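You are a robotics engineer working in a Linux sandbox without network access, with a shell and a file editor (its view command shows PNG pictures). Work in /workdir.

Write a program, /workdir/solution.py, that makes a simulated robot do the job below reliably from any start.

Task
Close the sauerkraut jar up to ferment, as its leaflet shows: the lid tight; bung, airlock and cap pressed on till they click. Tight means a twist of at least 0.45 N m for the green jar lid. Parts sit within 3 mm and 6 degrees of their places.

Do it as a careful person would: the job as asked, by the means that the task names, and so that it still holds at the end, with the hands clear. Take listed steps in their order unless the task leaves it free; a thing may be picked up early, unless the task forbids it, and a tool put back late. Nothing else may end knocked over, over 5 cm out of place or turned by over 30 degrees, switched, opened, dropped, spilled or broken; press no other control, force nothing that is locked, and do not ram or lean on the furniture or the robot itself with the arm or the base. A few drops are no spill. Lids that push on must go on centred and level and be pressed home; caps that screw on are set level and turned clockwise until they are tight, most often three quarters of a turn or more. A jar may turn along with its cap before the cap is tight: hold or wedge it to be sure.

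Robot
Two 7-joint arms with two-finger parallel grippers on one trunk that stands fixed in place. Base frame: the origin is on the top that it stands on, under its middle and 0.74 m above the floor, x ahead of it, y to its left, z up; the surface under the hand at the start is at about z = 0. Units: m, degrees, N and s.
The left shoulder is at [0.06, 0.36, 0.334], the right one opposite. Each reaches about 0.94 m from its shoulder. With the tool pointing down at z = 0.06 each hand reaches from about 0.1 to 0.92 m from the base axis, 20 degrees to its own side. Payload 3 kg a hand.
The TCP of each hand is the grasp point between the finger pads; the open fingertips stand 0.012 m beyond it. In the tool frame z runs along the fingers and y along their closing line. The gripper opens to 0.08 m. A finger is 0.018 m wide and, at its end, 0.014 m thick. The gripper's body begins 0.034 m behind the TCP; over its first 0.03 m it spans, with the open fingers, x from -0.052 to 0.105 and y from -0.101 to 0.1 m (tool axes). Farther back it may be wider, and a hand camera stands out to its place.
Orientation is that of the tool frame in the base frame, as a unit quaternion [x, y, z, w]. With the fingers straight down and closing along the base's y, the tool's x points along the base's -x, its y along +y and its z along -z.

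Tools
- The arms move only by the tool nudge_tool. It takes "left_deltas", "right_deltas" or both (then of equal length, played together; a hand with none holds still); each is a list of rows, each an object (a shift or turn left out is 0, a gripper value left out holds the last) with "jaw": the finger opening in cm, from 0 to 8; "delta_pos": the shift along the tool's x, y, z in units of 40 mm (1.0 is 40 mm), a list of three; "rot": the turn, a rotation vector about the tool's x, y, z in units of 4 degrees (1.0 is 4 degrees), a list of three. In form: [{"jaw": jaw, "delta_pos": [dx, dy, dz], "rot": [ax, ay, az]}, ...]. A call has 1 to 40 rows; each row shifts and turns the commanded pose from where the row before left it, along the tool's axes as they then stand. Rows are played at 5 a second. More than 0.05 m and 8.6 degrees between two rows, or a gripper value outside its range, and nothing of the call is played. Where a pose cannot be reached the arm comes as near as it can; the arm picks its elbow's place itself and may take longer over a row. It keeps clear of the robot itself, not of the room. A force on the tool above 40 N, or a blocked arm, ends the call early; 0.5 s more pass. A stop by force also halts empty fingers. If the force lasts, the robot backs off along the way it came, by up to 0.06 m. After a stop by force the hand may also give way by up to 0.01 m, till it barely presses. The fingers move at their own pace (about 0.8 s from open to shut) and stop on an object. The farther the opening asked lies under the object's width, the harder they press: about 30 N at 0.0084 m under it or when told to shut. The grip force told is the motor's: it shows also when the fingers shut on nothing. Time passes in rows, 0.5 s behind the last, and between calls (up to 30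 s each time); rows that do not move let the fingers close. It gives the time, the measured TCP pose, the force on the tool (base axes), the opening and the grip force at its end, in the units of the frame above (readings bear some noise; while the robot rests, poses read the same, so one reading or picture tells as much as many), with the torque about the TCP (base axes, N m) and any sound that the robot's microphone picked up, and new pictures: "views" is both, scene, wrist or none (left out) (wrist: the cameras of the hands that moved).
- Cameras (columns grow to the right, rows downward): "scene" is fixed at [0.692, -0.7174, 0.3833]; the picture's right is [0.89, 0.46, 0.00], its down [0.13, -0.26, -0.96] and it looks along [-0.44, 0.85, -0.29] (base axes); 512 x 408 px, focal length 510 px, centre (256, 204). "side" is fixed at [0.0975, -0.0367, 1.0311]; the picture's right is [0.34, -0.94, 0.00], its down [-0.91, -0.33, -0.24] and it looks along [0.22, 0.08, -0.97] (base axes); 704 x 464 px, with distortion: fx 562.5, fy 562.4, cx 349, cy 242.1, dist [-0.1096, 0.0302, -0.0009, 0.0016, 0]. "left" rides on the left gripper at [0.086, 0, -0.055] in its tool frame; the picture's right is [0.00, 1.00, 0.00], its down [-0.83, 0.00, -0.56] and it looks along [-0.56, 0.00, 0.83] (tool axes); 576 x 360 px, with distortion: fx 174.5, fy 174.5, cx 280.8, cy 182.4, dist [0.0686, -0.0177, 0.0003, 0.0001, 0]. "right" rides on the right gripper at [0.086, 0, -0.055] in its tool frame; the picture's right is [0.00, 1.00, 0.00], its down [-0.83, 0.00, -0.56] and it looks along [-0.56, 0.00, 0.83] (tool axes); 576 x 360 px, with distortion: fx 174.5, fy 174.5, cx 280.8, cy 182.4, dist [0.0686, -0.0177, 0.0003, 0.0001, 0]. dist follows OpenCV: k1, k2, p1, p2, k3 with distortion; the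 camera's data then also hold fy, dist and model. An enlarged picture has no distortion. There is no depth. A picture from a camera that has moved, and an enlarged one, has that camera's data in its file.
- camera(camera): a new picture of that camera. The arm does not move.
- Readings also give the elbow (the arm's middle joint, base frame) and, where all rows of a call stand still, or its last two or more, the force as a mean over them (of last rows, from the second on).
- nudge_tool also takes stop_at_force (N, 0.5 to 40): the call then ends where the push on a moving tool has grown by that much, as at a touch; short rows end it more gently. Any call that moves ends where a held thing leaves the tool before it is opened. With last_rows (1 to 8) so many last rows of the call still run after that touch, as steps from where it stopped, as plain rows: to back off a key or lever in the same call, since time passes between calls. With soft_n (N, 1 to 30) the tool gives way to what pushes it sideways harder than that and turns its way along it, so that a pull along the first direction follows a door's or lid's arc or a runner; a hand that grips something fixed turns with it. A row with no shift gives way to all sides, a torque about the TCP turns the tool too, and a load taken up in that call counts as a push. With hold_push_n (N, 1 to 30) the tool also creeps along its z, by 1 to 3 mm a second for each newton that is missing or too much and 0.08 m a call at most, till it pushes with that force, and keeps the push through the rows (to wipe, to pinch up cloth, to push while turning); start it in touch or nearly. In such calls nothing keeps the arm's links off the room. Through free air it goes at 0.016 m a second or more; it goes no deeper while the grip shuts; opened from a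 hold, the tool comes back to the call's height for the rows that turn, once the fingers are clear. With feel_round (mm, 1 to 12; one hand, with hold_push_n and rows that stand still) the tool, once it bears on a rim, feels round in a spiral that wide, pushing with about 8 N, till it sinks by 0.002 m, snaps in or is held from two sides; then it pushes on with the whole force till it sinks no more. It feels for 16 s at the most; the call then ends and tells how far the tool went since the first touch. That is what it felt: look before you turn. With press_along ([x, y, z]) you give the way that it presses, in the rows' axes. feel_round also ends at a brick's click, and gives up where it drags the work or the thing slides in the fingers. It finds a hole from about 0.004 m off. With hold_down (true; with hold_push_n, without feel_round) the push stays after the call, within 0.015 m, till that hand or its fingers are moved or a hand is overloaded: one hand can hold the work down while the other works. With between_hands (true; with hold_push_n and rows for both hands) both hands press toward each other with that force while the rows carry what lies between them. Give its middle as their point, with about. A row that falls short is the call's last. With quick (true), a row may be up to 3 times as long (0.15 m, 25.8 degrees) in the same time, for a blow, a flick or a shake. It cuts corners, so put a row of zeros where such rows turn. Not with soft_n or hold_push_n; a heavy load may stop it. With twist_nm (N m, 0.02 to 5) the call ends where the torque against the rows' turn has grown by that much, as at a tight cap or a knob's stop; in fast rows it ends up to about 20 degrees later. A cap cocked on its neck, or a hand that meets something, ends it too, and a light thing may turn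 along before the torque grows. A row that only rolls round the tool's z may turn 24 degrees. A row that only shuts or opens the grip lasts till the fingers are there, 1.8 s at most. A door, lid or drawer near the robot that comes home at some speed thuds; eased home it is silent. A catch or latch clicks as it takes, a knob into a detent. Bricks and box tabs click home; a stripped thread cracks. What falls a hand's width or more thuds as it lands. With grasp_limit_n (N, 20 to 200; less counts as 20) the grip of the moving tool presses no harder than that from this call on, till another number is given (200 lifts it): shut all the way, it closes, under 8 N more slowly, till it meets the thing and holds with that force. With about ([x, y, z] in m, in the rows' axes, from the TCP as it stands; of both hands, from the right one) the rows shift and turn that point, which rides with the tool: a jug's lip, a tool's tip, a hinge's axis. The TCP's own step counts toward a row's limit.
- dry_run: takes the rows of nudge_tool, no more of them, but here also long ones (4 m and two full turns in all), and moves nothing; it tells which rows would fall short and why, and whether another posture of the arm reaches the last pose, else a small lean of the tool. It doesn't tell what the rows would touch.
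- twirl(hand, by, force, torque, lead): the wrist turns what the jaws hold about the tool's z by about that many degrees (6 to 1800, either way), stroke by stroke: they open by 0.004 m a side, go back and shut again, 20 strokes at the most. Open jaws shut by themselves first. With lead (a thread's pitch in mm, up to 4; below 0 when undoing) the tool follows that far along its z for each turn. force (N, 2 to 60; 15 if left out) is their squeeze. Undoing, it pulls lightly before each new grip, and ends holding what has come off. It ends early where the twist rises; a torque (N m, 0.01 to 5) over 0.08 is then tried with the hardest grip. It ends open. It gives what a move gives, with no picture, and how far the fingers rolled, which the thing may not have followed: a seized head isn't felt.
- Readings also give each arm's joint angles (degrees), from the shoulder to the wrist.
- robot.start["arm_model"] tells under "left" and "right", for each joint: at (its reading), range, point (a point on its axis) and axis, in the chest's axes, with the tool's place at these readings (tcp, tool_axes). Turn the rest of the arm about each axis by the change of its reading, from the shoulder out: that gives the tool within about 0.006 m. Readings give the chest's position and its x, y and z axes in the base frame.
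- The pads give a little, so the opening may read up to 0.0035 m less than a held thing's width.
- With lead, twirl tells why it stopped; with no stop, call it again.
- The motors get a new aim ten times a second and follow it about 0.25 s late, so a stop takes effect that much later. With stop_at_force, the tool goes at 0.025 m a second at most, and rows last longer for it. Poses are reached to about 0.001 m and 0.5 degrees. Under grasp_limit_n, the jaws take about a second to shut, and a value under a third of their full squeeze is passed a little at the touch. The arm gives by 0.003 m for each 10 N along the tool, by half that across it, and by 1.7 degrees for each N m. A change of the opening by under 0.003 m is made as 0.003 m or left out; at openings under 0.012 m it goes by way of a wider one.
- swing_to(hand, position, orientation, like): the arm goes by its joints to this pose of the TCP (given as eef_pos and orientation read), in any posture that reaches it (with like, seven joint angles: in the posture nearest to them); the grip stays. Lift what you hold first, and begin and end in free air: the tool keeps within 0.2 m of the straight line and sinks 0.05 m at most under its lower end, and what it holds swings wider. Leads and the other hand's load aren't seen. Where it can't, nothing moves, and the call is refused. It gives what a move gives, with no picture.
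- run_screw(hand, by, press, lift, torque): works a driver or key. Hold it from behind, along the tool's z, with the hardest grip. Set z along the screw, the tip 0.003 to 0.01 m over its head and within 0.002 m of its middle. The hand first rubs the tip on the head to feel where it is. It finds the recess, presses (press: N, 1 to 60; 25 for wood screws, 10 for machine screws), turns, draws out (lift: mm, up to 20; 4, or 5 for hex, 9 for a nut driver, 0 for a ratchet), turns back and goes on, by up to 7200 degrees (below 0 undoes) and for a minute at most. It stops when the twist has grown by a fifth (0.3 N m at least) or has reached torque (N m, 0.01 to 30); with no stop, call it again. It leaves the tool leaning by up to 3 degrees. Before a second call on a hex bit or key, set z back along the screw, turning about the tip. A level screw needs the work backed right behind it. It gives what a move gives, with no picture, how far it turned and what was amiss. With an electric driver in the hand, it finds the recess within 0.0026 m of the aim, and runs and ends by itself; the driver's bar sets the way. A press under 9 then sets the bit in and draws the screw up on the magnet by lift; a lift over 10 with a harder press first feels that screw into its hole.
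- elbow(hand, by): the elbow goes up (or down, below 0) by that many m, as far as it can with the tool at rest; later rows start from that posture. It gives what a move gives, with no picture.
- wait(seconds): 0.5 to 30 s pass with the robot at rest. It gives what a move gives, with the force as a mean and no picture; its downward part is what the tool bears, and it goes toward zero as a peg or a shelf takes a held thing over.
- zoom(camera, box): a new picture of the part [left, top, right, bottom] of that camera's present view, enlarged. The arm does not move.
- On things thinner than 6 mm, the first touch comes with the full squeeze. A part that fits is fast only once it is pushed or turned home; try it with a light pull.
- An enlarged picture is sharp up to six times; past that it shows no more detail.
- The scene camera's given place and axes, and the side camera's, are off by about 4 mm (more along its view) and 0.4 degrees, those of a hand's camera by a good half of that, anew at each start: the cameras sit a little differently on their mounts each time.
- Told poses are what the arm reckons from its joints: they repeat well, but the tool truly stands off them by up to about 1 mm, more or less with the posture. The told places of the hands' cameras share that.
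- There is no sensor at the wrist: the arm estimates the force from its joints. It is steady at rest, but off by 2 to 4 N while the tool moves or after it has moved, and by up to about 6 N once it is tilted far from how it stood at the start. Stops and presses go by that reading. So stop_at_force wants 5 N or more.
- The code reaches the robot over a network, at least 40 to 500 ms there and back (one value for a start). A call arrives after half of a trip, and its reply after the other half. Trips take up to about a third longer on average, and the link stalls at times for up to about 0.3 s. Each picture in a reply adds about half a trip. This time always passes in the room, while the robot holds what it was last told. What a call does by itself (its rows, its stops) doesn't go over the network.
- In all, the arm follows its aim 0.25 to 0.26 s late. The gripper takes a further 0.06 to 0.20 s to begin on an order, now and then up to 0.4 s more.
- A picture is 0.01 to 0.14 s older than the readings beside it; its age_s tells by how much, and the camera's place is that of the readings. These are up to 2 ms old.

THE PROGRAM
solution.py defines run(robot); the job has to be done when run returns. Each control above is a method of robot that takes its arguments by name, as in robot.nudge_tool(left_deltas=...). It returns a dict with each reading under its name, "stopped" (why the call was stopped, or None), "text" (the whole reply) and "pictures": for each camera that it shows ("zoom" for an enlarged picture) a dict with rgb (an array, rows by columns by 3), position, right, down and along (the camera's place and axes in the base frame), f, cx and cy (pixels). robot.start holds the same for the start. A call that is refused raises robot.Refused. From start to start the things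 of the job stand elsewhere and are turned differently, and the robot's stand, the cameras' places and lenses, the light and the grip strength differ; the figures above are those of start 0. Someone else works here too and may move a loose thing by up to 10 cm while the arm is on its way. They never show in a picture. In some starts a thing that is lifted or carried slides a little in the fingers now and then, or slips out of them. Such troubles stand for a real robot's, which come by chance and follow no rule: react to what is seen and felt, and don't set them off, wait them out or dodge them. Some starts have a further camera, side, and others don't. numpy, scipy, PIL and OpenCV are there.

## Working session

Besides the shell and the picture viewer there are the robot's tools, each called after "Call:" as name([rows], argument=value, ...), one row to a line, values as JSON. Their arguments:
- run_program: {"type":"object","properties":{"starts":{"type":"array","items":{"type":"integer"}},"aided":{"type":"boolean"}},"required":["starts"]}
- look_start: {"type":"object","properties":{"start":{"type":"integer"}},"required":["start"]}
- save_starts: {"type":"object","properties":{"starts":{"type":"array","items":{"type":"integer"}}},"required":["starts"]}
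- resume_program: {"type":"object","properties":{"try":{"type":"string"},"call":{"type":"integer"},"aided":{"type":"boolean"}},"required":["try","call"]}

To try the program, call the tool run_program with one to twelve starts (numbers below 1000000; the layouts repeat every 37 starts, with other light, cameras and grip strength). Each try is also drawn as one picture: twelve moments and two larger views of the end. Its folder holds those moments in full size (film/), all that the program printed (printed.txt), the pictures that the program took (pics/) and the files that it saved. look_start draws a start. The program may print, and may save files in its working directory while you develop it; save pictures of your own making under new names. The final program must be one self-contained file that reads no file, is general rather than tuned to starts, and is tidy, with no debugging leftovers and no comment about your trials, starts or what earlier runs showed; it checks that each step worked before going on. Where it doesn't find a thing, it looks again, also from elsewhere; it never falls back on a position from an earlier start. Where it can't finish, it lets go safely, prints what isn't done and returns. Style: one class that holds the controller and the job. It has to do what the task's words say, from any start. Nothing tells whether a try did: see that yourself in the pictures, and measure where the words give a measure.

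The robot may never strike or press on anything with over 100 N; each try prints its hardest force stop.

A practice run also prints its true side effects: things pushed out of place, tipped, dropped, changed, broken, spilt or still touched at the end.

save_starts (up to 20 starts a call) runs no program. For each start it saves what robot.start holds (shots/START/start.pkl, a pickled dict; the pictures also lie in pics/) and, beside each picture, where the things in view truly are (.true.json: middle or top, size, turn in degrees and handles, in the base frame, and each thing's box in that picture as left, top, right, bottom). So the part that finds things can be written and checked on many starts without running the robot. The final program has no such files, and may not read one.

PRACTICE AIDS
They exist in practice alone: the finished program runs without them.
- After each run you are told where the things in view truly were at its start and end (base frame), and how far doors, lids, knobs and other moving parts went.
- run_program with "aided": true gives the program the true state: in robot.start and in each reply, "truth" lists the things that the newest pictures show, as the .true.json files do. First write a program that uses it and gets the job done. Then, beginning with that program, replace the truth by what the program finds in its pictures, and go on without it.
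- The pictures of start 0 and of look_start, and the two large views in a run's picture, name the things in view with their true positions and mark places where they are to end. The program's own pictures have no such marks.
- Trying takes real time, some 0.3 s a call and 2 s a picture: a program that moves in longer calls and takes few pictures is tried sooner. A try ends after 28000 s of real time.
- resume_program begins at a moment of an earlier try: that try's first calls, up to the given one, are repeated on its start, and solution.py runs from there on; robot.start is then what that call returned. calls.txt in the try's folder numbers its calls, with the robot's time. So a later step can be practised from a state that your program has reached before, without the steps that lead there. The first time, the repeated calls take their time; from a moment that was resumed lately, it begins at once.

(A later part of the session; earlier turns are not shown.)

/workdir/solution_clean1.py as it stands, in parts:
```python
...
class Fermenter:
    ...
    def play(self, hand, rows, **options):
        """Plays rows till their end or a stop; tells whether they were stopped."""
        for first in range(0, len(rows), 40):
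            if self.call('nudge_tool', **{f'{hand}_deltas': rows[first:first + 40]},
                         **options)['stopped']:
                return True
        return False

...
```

Call:
run_program(starts=[110,104,42,55,103,107,24,26,15,18,56,57], aided=true)

```text
start 110: the program ran to its end; ended at 653 s after 458 calls; force stops 0; side effects: none; picture: runs/088_start110/film.png
truly, at the start (base frame, m): sauerkraut jar middle [0.421, 0.048, 0.059], turned -3.0 degrees; cabbage guard middle [0.253, 0.397, 0.027], turned -84.0 degrees; stoneware weight middle [0.228, 0.249, 0.021], turned 94.0 degrees; jar seal middle [0.514, 0.388, 0.011], turned -36.0 degrees; airlock bell middle [0.352, -0.157, 0.027], turned 151.0 degrees; green jar lid middle [0.349, 0.23, 0.028], turned 96.0 degrees; rubber bung middle [0.287, -0.046, 0.013], turned 59.0 degrees; airlock body middle [0.559, -0.228, 0.018], turned -9.0 degrees; airlock cap middle [0.291, -0.22, 0.016], turned -164.0 degrees; fermenting jar leaflet middle [0.618, 0.066, 0.133], turned -87.0 degrees; jar parts board middle [0.366, 0.286, 0.005], turned -92.0 degrees; airlock board middle [0.352, -0.168, 0.017], turned -86.0 degrees
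truly, at the end (base frame, m): sauerkraut jar middle [0.424, 0.041, 0.059], turned -61.0 degrees; cabbage guard middle [0.424, 0.042, 0.097], turned -128.0 degrees; stoneware weight middle [0.424, 0.042, 0.098], turned 147.0 degrees; jar seal middle [0.424, 0.041, 0.117], turned -176.0 degrees; airlock bell middle [0.352, -0.157, 0.027], turned 151.0 degrees; green jar lid middle [0.424, 0.041, 0.123], turned -134.0 degrees; rubber bung middle [0.287, -0.046, 0.013], turned 59.0 degrees; airlock body middle [0.559, -0.228, 0.018], turned -9.0 degrees; airlock cap middle [0.291, -0.22, 0.016], turned -164.0 degrees
['the weight has slipped out of the fingers']

start 104: the program ran to its end; ended at 718 s after 436 calls; force stops 0; side effects: none; picture: runs/088_start104/film.png
truly, at the start (base frame, m): sauerkraut jar middle [0.333, 0.046, 0.059], turned -77.0 degrees; cabbage guard middle [0.24, 0.314, 0.025], turned -92.0 degrees; stoneware weight middle [0.312, 0.212, 0.024], turned -88.0 degrees; jar seal middle [0.499, 0.4, 0.011], turned -63.0 degrees; airlock bell middle [0.383, -0.03, 0.01], turned 4.0 degrees; green jar lid middle [0.437, 0.217, 0.028], turned -88.0 degrees; rubber bung middle [0.319, -0.14, 0.022], turned 52.0 degrees; airlock body middle [0.385, -0.343, 0.018], turned 86.0 degrees; airlock cap middle [0.283, -0.225, 0.012], turned -40.0 degrees; fermenting jar leaflet middle [0.633, 0.053, 0.133], turned -88.0 degrees; jar parts board middle [0.375, 0.276, 0.005], turned -88.0 degrees; airlock board middle [0.355, -0.14, 0.017], turned -90.0 degrees
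truly, at the end (base frame, m): sauerkraut jar middle [0.33, 0.042, 0.059], turned -133.0 degrees; cabbage guard middle [0.329, 0.04, 0.097], turned -117.0 degrees; stoneware weight middle [0.329, 0.04, 0.098], turned 67.0 degrees; jar seal middle [0.329, 0.042, 0.117], turned -159.0 degrees; airlock bell middle [0.383, -0.03, 0.01], turned 4.0 degrees; green jar lid middle [0.33, 0.042, 0.123], turned 27.0 degrees; rubber bung middle [0.319, -0.14, 0.022], turned 52.0 degrees; airlock body middle [0.385, -0.343, 0.018], turned 86.0 degrees; airlock cap middle [0.283, -0.225, 0.012], turned -40.0 degrees
[]

start 42: the program ran to its end; ended at 610 s after 484 calls; force stops 2, the hardest at 50 N; side effects: none; picture: runs/088_start42/film.png
truly, at the start (base frame, m): sauerkraut jar middle [0.341, 0.025, 0.059], turned -91.0 degrees; cabbage guard middle [0.258, 0.362, 0.027], turned 163.0 degrees; stoneware weight middle [0.242, 0.204, 0.024], turned 170.0 degrees; jar seal middle [0.418, 0.346, 0.015], turned -23.0 degrees; airlock bell middle [0.422, -0.287, 0.01], turned -3.0 degrees; green jar lid middle [0.405, 0.168, 0.028], turned -96.0 degrees; rubber bung middle [0.442, -0.097, 0.013], turned 112.0 degrees; airlock body middle [0.277, -0.09, 0.018], turned 101.0 degrees; airlock cap middle [0.269, -0.237, 0.014], turned 132.0 degrees; fermenting jar leaflet middle [0.623, -0.027, 0.133], turned -89.0 degrees; airlock board middle [0.355, -0.19, 0.017], turned -90.0 degrees; jar parts board middle [0.352, 0.234, 0.005], turned -96.0 degrees
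truly, at the end (base frame, m): sauerkraut jar middle [0.342, 0.024, 0.059], turned -151.0 degrees; cabbage guard middle [0.343, 0.024, 0.097], turned 75.0 degrees; stoneware weight middle [0.343, 0.023, 0.098], turned 154.0 degrees; jar seal middle [0.342, 0.024, 0.117], turned -153.0 degrees; airlock bell middle [0.422, -0.287, 0.01], turned -3.0 degrees; green jar lid middle [0.342, 0.024, 0.123], turned 9.0 degrees; rubber bung middle [0.442, -0.097, 0.013], turned 112.0 degrees; airlock body middle [0.277, -0.09, 0.018], turned 101.0 degrees; airlock cap middle [0.269, -0.237, 0.014], turned 132.0 degrees
['the fingers did not close on the lid']

start 55: the program ran to its end; ended at 504 s after 431 calls; force stops 0; side effects: none; picture: runs/088_start55/film.png
truly, at the start (base frame, m): sauerkraut jar middle [0.239, 0.053, 0.059], turned 84.0 degrees; cabbage guard middle [0.192, 0.386, 0.027], turned 38.0 degrees; stoneware weight middle [0.214, 0.223, 0.024], turned 132.0 degrees; jar seal middle [0.308, 0.41, 0.015], turned -62.0 degrees; airlock bell middle [0.265, -0.079, 0.027], turned -41.0 degrees; green jar lid middle [0.36, 0.257, 0.028], turned -74.0 degrees; rubber bung middle [0.227, -0.134, 0.022], turned 173.0 degrees; airlock body middle [0.36, -0.133, 0.027], turned 45.0 degrees; airlock cap middle [0.257, -0.183, 0.016], turned -80.0 degrees; fermenting jar leaflet middle [0.572, 0.03, 0.133], turned -93.0 degrees; jar parts board middle [0.285, 0.298, 0.005], turned -74.0 degrees; airlock board middle [0.292, -0.135, 0.017], turned -80.0 degrees
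truly, at the end (base frame, m): sauerkraut jar middle [0.236, 0.05, 0.059], turned 27.0 degrees; cabbage guard middle [0.236, 0.05, 0.097], turned -41.0 degrees; stoneware weight middle [0.235, 0.049, 0.098], turned 87.0 degrees; jar seal middle [0.236, 0.05, 0.117], turned -111.0 degrees; airlock bell middle [0.265, -0.079, 0.027], turned -41.0 degrees; green jar lid middle [0.236, 0.05, 0.123], turned 39.0 degrees; rubber bung middle [0.227, -0.134, 0.022], turned 173.0 degrees; airlock body middle [0.36, -0.133, 0.027], turned 45.0 degrees; airlock cap middle [0.257, -0.183, 0.016], turned -80.0 degrees
[]

start 103: the program ran to its end; ended at 533 s after 448 calls; force stops 0; side effects: none; picture: runs/088_start103/film.png
truly, at the start (base frame, m): sauerkraut jar middle [0.349, 0.097, 0.059], turned -14.0 degrees; cabbage guard middle [0.292, 0.472, 0.023], turned 81.0 degrees; stoneware weight middle [0.252, 0.349, 0.024], turned -16.0 degrees; jar seal middle [0.487, 0.458, 0.011], turned -8.0 degrees; airlock bell middle [0.271, 0.015, 0.01], turned 21.0 degrees; green jar lid middle [0.425, 0.314, 0.028], turned 160.0 degrees; rubber bung middle [0.298, -0.079, 0.022], turned 150.0 degrees; airlock body middle [0.416, -0.168, 0.026], turned -51.0 degrees; airlock cap middle [0.275, -0.158, 0.013], turned 52.0 degrees; fermenting jar leaflet middle [0.63, 0.172, 0.133], turned -93.0 degrees; airlock board middle [0.355, -0.09, 0.017], turned -90.0 degrees; jar parts board middle [0.37, 0.325, 0.005], turned -90.0 degrees
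truly, at the end (base frame, m): sauerkraut jar middle [0.345, 0.097, 0.059], turned -75.0 degrees; cabbage guard middle [0.343, 0.098, 0.097], turned 44.0 degrees; stoneware weight middle [0.342, 0.098, 0.098], turned -101.0 degrees; jar seal middle [0.345, 0.096, 0.117], turned 179.0 degrees; airlock bell middle [0.271, 0.015, 0.01], turned 21.0 degrees; green jar lid middle [0.345, 0.097, 0.123], turned -101.0 degrees; rubber bung middle [0.298, -0.079, 0.022], turned 150.0 degrees; airlock body middle [0.416, -0.168, 0.026], turned -51.0 degrees; airlock cap middle [0.275, -0.158, 0.013], turned 52.0 degrees
['the fingers did not close on the lid']

start 107: the program ran to its end; ended at 609 s after 434 calls; force stops 0; side effects: none; picture: runs/088_start107/film.png
truly, at the start (base frame, m): sauerkraut jar middle [0.261, 0.05, 0.059], turned 64.0 degrees; cabbage guard middle [0.231, 0.396, 0.027], turned -13.0 degrees; stoneware weight middle [0.216, 0.295, 0.024], turned -93.0 degrees; jar seal middle [0.412, 0.413, 0.015], turned 156.0 degrees; airlock bell middle [0.215, -0.138, 0.018], turned -110.0 degrees; green jar lid middle [0.394, 0.253, 0.028], turned -90.0 degrees; rubber bung middle [0.316, -0.143, 0.022], turned 173.0 degrees; airlock body middle [0.397, -0.215, 0.026], turned -31.0 degrees; airlock cap middle [0.376, -0.066, 0.012], turned -69.0 degrees; fermenting jar leaflet middle [0.584, 0.102, 0.133], turned -90.0 degrees; jar parts board middle [0.334, 0.313, 0.005], turned -90.0 degrees; airlock board middle [0.314, -0.163, 0.017], turned -84.0 degrees
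truly, at the end (base frame, m): sauerkraut jar middle [0.26, 0.049, 0.059], turned 8.0 degrees; cabbage guard middle [0.26, 0.048, 0.097], turned -140.0 degrees; stoneware weight middle [0.26, 0.048, 0.098], turned -161.0 degrees; jar seal middle [0.26, 0.049, 0.117], turned 4.0 degrees; airlock bell middle [0.215, -0.138, 0.018], turned -110.0 degrees; green jar lid middle [0.26, 0.049, 0.123], turned -7.0 degrees; rubber bung middle [0.316, -0.143, 0.022], turned 173.0 degrees; airlock body middle [0.397, -0.215, 0.026], turned -31.0 degrees; airlock cap middle [0.376, -0.066, 0.012], turned -69.0 degrees
[]

start 24: the program ran to its end; ended at 639 s after 428 calls; force stops 0; side effects: none; picture: runs/088_start24/film.png
truly, at the start (base frame, m): sauerkraut jar middle [0.33, 0.116, 0.059], turned -6.0 degrees; cabbage guard middle [0.258, 0.435, 0.027], turned 9.0 degrees; stoneware weight middle [0.229, 0.28, 0.021], turned -77.0 degrees; jar seal middle [0.443, 0.454, 0.015], turned 6.0 degrees; airlock bell middle [0.426, -0.078, 0.027], turned -107.0 degrees; green jar lid middle [0.382, 0.283, 0.028], turned -109.0 degrees; rubber bung middle [0.384, -0.184, 0.013], turned -158.0 degrees; airlock body middle [0.367, 0.003, 0.025], turned 85.0 degrees; airlock cap middle [0.297, -0.165, 0.016], turned 99.0 degrees; fermenting jar leaflet middle [0.638, 0.007, 0.133], turned -90.0 degrees; jar parts board middle [0.362, 0.35, 0.005], turned -85.0 degrees; airlock board middle [0.355, -0.09, 0.017], turned -90.0 degrees
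truly, at the end (base frame, m): sauerkraut jar middle [0.326, 0.118, 0.059], turned -66.0 degrees; cabbage guard middle [0.324, 0.119, 0.097], turned -50.0 degrees; stoneware weight middle [0.324, 0.119, 0.098], turned -92.0 degrees; jar seal middle [0.326, 0.117, 0.117], turned -95.0 degrees; airlock bell middle [0.426, -0.078, 0.027], turned -107.0 degrees; green jar lid middle [0.326, 0.118, 0.123], turned -1.0 degrees; rubber bung middle [0.384, -0.184, 0.013], turned -158.0 degrees; airlock body middle [0.367, 0.003, 0.025], turned 85.0 degrees; airlock cap middle [0.297, -0.165, 0.016], turned 99.0 degrees
[]

start 26: the program ran to its end; ended at 569 s after 434 calls; force stops 0; side effects: none; picture: runs/088_start26/film.png
truly, at the start (base frame, m): sauerkraut jar middle [0.406, -0.017, 0.059], turned -177.0 degrees; cabbage guard middle [0.261, 0.362, 0.027], turned -168.0 degrees; stoneware weight middle [0.284, 0.217, 0.024], turned -18.0 degrees; jar seal middle [0.442, 0.337, 0.015], turned -24.0 degrees; airlock bell middle [0.416, -0.138, 0.027], turned 177.0 degrees; green jar lid middle [0.434, 0.194, 0.028], turned -93.0 degrees; rubber bung middle [0.346, -0.169, 0.022], turned 153.0 degrees; airlock body middle [0.433, -0.267, 0.027], turned 80.0 degrees; airlock cap middle [0.339, -0.261, 0.016], turned -110.0 degrees; fermenting jar leaflet middle [0.639, -0.037, 0.133], turned -90.0 degrees; airlock board middle [0.371, -0.189, 0.017], turned -97.0 degrees; jar parts board middle [0.378, 0.257, 0.005], turned -93.0 degrees
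truly, at the end (base frame, m): sauerkraut jar middle [0.405, -0.022, 0.059], turned 128.0 degrees; cabbage guard middle [0.4, -0.019, 0.097], turned 149.0 degrees; stoneware weight middle [0.4, -0.018, 0.098], turned 122.0 degrees; jar seal middle [0.405, -0.022, 0.117], turned -104.0 degrees; airlock bell middle [0.416, -0.138, 0.027], turned 177.0 degrees; green jar lid middle [0.405, -0.022, 0.123], turned 1.0 degrees; rubber bung middle [0.346, -0.169, 0.022], turned 153.0 degrees; airlock body middle [0.433, -0.267, 0.027], turned 80.0 degrees; airlock cap middle [0.339, -0.261, 0.016], turned -110.0 degrees
[]

start 15: the program ran to its end; ended at 602 s after 432 calls; force stops 0; side effects: none; picture: runs/088_start15/film.png
truly, at the start (base frame, m): sauerkraut jar middle [0.347, 0.014, 0.059], turned 92.0 degrees; cabbage guard middle [0.255, 0.278, 0.027], turned 151.0 degrees; stoneware weight middle [0.305, 0.163, 0.024], turned -90.0 degrees; jar seal middle [0.46, 0.302, 0.015], turned 85.0 degrees; airlock bell middle [0.306, -0.098, 0.018], turned -109.0 degrees; green jar lid middle [0.43, 0.165, 0.028], turned -90.0 degrees; rubber bung middle [0.375, -0.195, 0.022], turned 24.0 degrees; airlock body middle [0.427, -0.078, 0.018], turned -151.0 degrees; airlock cap middle [0.291, -0.218, 0.016], turned -12.0 degrees; fermenting jar leaflet middle [0.625, 0.052, 0.133], turned -90.0 degrees; airlock board middle [0.363, -0.213, 0.017], turned -77.0 degrees; jar parts board middle [0.37, 0.225, 0.005], turned -90.0 degrees
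truly, at the end (base frame, m): sauerkraut jar middle [0.345, 0.012, 0.059], turned 36.0 degrees; cabbage guard middle [0.34, 0.013, 0.097], turned 94.0 degrees; stoneware weight middle [0.339, 0.012, 0.098], turned -86.0 degrees; jar seal middle [0.345, 0.011, 0.117], turned -37.0 degrees; airlock bell middle [0.306, -0.098, 0.018], turned -109.0 degrees; green jar lid middle [0.345, 0.012, 0.123], turned 4.0 degrees; rubber bung middle [0.375, -0.195, 0.022], turned 24.0 degrees; airlock body middle [0.427, -0.078, 0.018], turned -151.0 degrees; airlock cap middle [0.291, -0.218, 0.016], turned -12.0 degrees
[]

start 18: the program ran to its end; ended at 543 s after 449 calls; force stops 0; side effects: none; picture: runs/088_start18/film.png
truly, at the start (base frame, m): sauerkraut jar middle [0.239, 0.053, 0.059], turned 84.0 degrees; cabbage guard middle [0.192, 0.386, 0.027], turned 38.0 degrees; stoneware weight middle [0.214, 0.223, 0.024], turned 132.0 degrees; jar seal middle [0.308, 0.41, 0.015], turned -62.0 degrees; airlock bell middle [0.265, -0.079, 0.027], turned -41.0 degrees; green jar lid middle [0.36, 0.257, 0.028], turned -74.0 degrees; rubber bung middle [0.227, -0.134, 0.022], turned 173.0 degrees; airlock body middle [0.36, -0.133, 0.027], turned 45.0 degrees; airlock cap middle [0.257, -0.183, 0.016], turned -80.0 degrees; fermenting jar leaflet middle [0.572, 0.03, 0.133], turned -93.0 degrees; jar parts board middle [0.285, 0.298, 0.005], turned -74.0 degrees; airlock board middle [0.292, -0.135, 0.017], turned -80.0 degrees
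truly, at the end (base frame, m): sauerkraut jar middle [0.239, 0.048, 0.059], turned 25.0 degrees; cabbage guard middle [0.24, 0.048, 0.097], turned -24.0 degrees; stoneware weight middle [0.239, 0.048, 0.098], turned 68.0 degrees; jar seal middle [0.239, 0.048, 0.117], turned -114.0 degrees; airlock bell middle [0.265, -0.079, 0.027], turned -41.0 degrees; green jar lid middle [0.239, 0.048, 0.123], turned 22.0 degrees; rubber bung middle [0.227, -0.134, 0.022], turned 173.0 degrees; airlock body middle [0.36, -0.133, 0.027], turned 45.0 degrees; airlock cap middle [0.257, -0.183, 0.016], turned -80.0 degrees
[]

start 56: the program ran to its end; ended at 531 s after 438 calls; force stops 0; side effects: none; picture: runs/088_start56/film.png
truly, at the start (base frame, m): sauerkraut jar middle [0.262, 0.002, 0.059], turned -32.0 degrees; cabbage guard middle [0.2, 0.288, 0.027], turned 78.0 degrees; stoneware weight middle [0.185, 0.164, 0.024], turned 115.0 degrees; jar seal middle [0.361, 0.335, 0.015], turned -65.0 degrees; airlock bell middle [0.275, -0.084, 0.01], turned -5.0 degrees; green jar lid middle [0.359, 0.169, 0.028], turned -91.0 degrees; rubber bung middle [0.383, -0.145, 0.022], turned 61.0 degrees; airlock body middle [0.377, -0.339, 0.018], turned -161.0 degrees; airlock cap middle [0.256, -0.197, 0.016], turned -55.0 degrees; fermenting jar leaflet middle [0.558, 0.045, 0.133], turned -87.0 degrees
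truly, at the end (base frame, m): sauerkraut jar middle [0.215, 0.037, 0.059], turned -93.0 degrees; cabbage guard middle [0.217, 0.036, 0.097], turned 41.0 degrees; stoneware weight middle [0.217, 0.036, 0.098], turned 41.0 degrees; jar seal middle [0.215, 0.037, 0.117], turned -140.0 degrees; airlock bell middle [0.275, -0.084, 0.01], turned -5.0 degrees; green jar lid middle [0.215, 0.037, 0.123], turned 17.0 degrees; rubber bung middle [0.383, -0.145, 0.022], turned 61.0 degrees; airlock body middle [0.377, -0.339, 0.018], turned -161.0 degrees; airlock cap middle [0.256, -0.197, 0.016], turned -55.0 degrees
['the jar is not where it was']

start 57: the program ran to its end; ended at 527 s after 457 calls; force stops 0; side effects: none; picture: runs/088_start57/film.png
truly, at the start (base frame, m): sauerkraut jar middle [0.352, 0.057, 0.059], turned -119.0 degrees; cabbage guard middle [0.297, 0.432, 0.024], turned -88.0 degrees; stoneware weight middle [0.319, 0.229, 0.024], turned -118.0 degrees; jar seal middle [0.475, 0.365, 0.015], turned 92.0 degrees; airlock bell middle [0.257, -0.098, 0.01], turned -90.0 degrees; green jar lid middle [0.43, 0.236, 0.028], turned -87.0 degrees; rubber bung middle [0.432, -0.187, 0.022], turned 149.0 degrees; airlock body middle [0.364, -0.234, 0.024], turned -164.0 degrees; airlock cap middle [0.44, -0.065, 0.012], turned 98.0 degrees; fermenting jar leaflet middle [0.641, 0.027, 0.133], turned -90.0 degrees; airlock board middle [0.355, -0.14, 0.017], turned -90.0 degrees; jar parts board middle [0.367, 0.293, 0.005], turned -87.0 degrees
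truly, at the end (base frame, m): sauerkraut jar middle [0.349, 0.052, 0.059], turned -174.0 degrees; cabbage guard middle [0.348, 0.052, 0.097], turned -92.0 degrees; stoneware weight middle [0.349, 0.053, 0.098], turned 20.0 degrees; jar seal middle [0.349, 0.052, 0.117], turned -42.0 degrees; green jar lid middle [0.349, 0.052, 0.123], turned -11.0 degrees; rubber bung middle [0.432, -0.187, 0.022], turned 149.0 degrees; airlock body middle [0.364, -0.234, 0.024], turned -164.0 degrees; airlock cap middle [0.44, -0.065, 0.012], turned 98.0 degrees
[]
```

```bash
cd /workdir; for d in runs/088_*; do echo "## $d"; grep -h -E "TWIST (True|False)|@ cal|GUARD|TROUBLE|passed its limit|grip lid 540" $d/log.txt | sed 's/nudge_tool//' | cut -c1-170; done
```

```text
## runs/088_start103
[146 197] * TROUBLE Trouble('the fingers did not close on the lid') 
[189 254] * grip lid 540 jar -14 rel 199
[255 338] !! GUARD [-2.  0.]
[256 339] * TWIST True 11 5/11/3 16/10/1 43/13/0 51/17/1 63/19/1 45/22/3 45/23/0 64/22/2 58/25/2 61/27/4 78/25/2 z 139.3 jar -19 rel 25
[306 383] @ cal left idle 0.05 slip 0.64 net 0.59 F 24 n 16 25.875
[347 423] @ cal left idle 0.05 slip 0.52 net 0.47 F 24 n 16 
[393 477] @ cal right idle 0.06 slip 0.71 net 0.65 F 24 n 16 
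[436 519] @ cal right idle 0.15 slip 0.67 net 0.53 F 24 n 16 
## runs/088_start104
[89 167] !! GUARD [-2.  2.]
[102 192] !! GUARD [-1. -1.]
[183 331] * grip lid 540 jar -77 rel 14
[212 387] !! GUARD [ 1. -2.]
[245 440] * TWIST True 5 12/12/4 39/11/0 58/15/1 62/19/3 79/21/2 z 139.7 jar -78 rel 198
[294 504] @ cal left idle 0.09 slip 0.67 net 0.58 F 23 n 16 199.5
[337 567] @ cal left idle 0.03 slip 0.63 net 0.59 F 24 n 16 
[373 625] !! GUARD [-1. -2.]
[381 638] @ cal right idle 0.30 slip 0.89 net 0.60 F 24 n 16 
[424 700] @ cal right idle 0.26 slip 0.80 net 0.54 F 24 n 16 
## runs/088_start107
[62 99] !! GUARD [-2.  0.]
[74 118] !! GUARD [0. 0.]
[182 288] * grip lid 540 jar 64 rel 189
[233 365] !! GUARD [ 2. -1.]
[245 380] * TWIST True 8 3/9/1 27/12/1 25/17/3 36/20/5 37/22/2 50/22/2 61/25/3 60/25/3 z 139.0 jar 63 rel 15
[294 431] @ cal left idle 0.08 slip 0.51 net 0.43 F 24 n 16 15.125
[332 476] !! GUARD [ 0. -2.]
[336 481] @ cal left idle -0.08 slip 0.44 net 0.52 F 23 n 16 
[383 544] @ cal right idle 0.12 slip 0.83 net 0.71 F 24 n 16 
[423 592] @ cal right idle 0.16 slip 0.81 net 0.65 F 23 n 16 
## runs/088_start110
[64 103] !! GUARD [-1. -2.]
[76 122] !! GUARD [0. 0.]
[101 164] * TROUBLE Trouble('the weight has slipped out of the fingers') 
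[206 330] * grip lid 540 jar -3 rel 245
[270 423] * TWIST True 9 -37/8/2 -32/24/5 0/7/2 13/16/3 21/20/2 28/22/1 41/22/2 36/22/0 53/26/3 z 139.4 jar -6 rel 72
[319 476] @ cal left idle -0.19 slip 0.40 net 0.59 F 25 n 16 71.875
[361 527] @ cal left idle -0.27 slip 0.40 net 0.67 F 24 n 16 
[406 587] @ cal right idle 0.06 slip 0.72 net 0.66 F 24 n 16 
[447 636] @ cal right idle 0.13 slip 0.65 net 0.53 F 23 n 16 
## runs/088_start15
[172 265] * grip lid 540 jar 91 rel 204
[238 364] * TWIST True 6 22/12/0 55/12/0 47/17/2 66/20/4 79/21/1 76/24/2 z 139.4 jar 91 rel 31
[260 389] !! GUARD [-2.  0.]
[289 419] @ cal left idle 0.08 slip 0.56 net 0.47 F 24 n 16 30.875
[311 445] !! GUARD [-4. -3.]
[332 472] @ cal left idle -0.10 slip 0.64 net 0.73 F 24 n 16 
[333 472] !! GUARD [-6. -2.]
[380 537] @ cal right idle 0.07 slip 0.60 net 0.53 F 24 n 16 
[381 537] !! GUARD [-6.  0.]
[421 587] @ cal right idle 0.09 slip 0.67 net 0.59 F 24 n 16 
## runs/088_start18
[68 99] !! GUARD [3. 1.]
[80 114] !! GUARD [0. 0.]
[194 268] * grip lid 540 jar 84 rel 177
[258 350] * TWIST True 9 -7/10/2 2/12/3 30/10/1 41/15/2 32/20/5 68/21/2 58/22/2 52/25/3 63/25/2 z 138.9 jar 81 rel 3
[308 393] @ cal left idle -0.05 slip 0.45 net 0.50 F 24 n 16 3.0
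[349 434] @ cal left idle 0.02 slip 0.43 net 0.41 F 23 n 16 
[395 487] @ cal right idle -0.07 slip 0.58 net 0.64 F 23 n 16 
[437 529] @ cal right idle -0.09 slip 0.53 net 0.62 F 24 n 16 
## runs/088_start24
[171 278] * grip lid 540 jar -6 rel 108
[220 359] !! GUARD [-2. -2.]
[236 381] * TWIST True 13 34/12/1 12/17/3 41/19/1 40/22/2 50/23/1 79/25/1 40/24/2 53/23/2 45/23/1 52/26/3 64/25/2 71/23/1 z 139.1 jar -11 rel 294
[284 437] @ cal left idle -0.03 slip 0.53 net 0.56 F 25 n 16 294.125
[316 479] !! GUARD [-2.  0.]
[326 493] @ cal left idle -0.05 slip 0.58 net 0.63 F 24 n 16 
[373 563] @ cal right idle -0.16 slip 0.60 net 0.76 F 24 n 16 
[417 621] @ cal right idle -0.07 slip 0.62 net 0.69 F 24 n 16 
## runs/088_start26
[55 79] !! GUARD [ 0. -2.]
[67 97] !! GUARD [0. 0.]
[178 259] * grip lid 540 jar -177 rel 301
[187 275] !! GUARD [-4. -1.]
[242 349] * TWIST True 7 -1/11/0 34/11/0 14/16/1 29/21/4 36/20/0 54/22/0 69/24/0 z 139.7 jar -177 rel 127
[271 380] !! GUARD [-6. -3.]
[274 384] !! GUARD [-6. -1.]
[291 398] @ cal left idle -0.10 slip 0.46 net 0.55 F 24 n 16 126.875
[332 444] @ cal left idle -0.18 slip 0.53 net 0.71 F 24 n 16 
[366 490] !! GUARD [-6.  1.]
[380 508] @ cal right idle 0.07 slip 0.72 net 0.65 F 24 n 16 
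[421 553] !! GUARD [-5.  3.]
[422 555] @ cal right idle 0.07 slip 0.77 net 0.70 F 24 n 16 
## runs/088_start42
[160 230] * TROUBLE Trouble('the fingers did not close on the lid') 
[200 284] * grip lid 540 jar -92 rel 12
[275 383] * TWIST False 18 72/21/1 55/23/0 52/24/2 73/25/3 66/26/2 74/22/2 83/25/0 49/25/1 61/26/2 49/26/1 69/23/1 63/23/2 z 139.8 jar -101 rel 198
[309 418] * TWIST True 5 67/12/1 70/18/2 82/20/0 94/22/1 75/23/0 z 139.7 jar -105 rel 198
[357 463] @ cal left idle 0.18 slip 0.66 net 0.48 F 24 n 16 198.375
[394 503] !! GUARD [2. 0.]
[398 508] @ cal left idle 0.16 slip 0.59 net 0.44 F 24 n 16 
[437 558]     right {} stopped in row 2 (right hand): the force on the tool passed its limit  [] F [ 0.9 -1.1  6.5] T [-0.11, 1.16, 0.29] at [342.4  22.7 139.3]
[437 558] @ cal right idle 0.08 slip 0.81 net 0.73 F 24 n 9 
[473 596]     right {} stopped in row 2 (right hand): the force on the tool passed its limit  [] F [ 0.  -4.5  5.3] T [0.09, 0.28, 0.07] at [341.3  23.6 139.2]
[473 596] @ cal right idle 0.18 slip 0.88 net 0.70 F 24 n 13 
## runs/088_start55
[169 228] * grip lid 540 jar 84 rel 160
[236 311] * TWIST True 8 13/12/2 39/12/1 53/17/2 31/19/0 50/22/1 64/22/1 45/25/1 77/23/1 z 139.3 jar 82 rel 346
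[286 352] @ cal left idle -0.02 slip 0.60 net 0.62 F 24 n 16 346.875
[329 395] @ cal left idle -0.04 slip 0.61 net 0.66 F 24 n 16 
[376 448] @ cal right idle 0.04 slip 0.84 net 0.80 F 24 n 16 
[419 491] @ cal right idle -0.02 slip 0.65 net 0.67 F 24 n 16 
## runs/088_start56
[44 53] * TROUBLE Trouble('the jar is not where it was') 
[185 262] * grip lid 540 jar -34 rel 64
[188 266] !! GUARD [-1.  2.]
[194 277] !! GUARD [1. 1.]
[249 342] * TWIST True 7 12/10/2 43/11/1 37/17/3 50/18/1 70/21/1 44/24/2 84/22/2 z 139.3 jar -37 rel 249
[298 383] @ cal left idle -0.12 slip 0.50 net 0.63 F 24 n 16 249.375
[329 413] !! GUARD [3. 1.]
[339 424] @ cal left idle -0.04 slip 0.45 net 0.48 F 23 n 16 
[386 476] @ cal right idle -0.00 slip 0.65 net 0.66 F 24 n 16 
[423 512] !! GUARD [ 3. -1.]
[427 517] @ cal right idle -0.05 slip 0.73 net 0.78 F 24 n 16 
## runs/088_start57
[198 256] * grip lid 540 jar -119 rel 10
[263 338] * TWIST True 7 5/13/1 16/12/0 33/12/0 47/17/2 63/19/3 73/21/1 65/21/1 z 139.3 jar -119 rel 197
[313 379] @ cal left idle 0.05 slip 0.68 net 0.63 F 24 n 16 197.0
[354 419] @ cal left idle 0.03 slip 0.61 net 0.59 F 23 n 16 
[402 473] @ cal right idle -0.01 slip 0.61 net 0.62 F 23 n 16 
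[444 514] @ cal right idle -0.05 slip 0.57 net 0.62 F 24 n 16 
```

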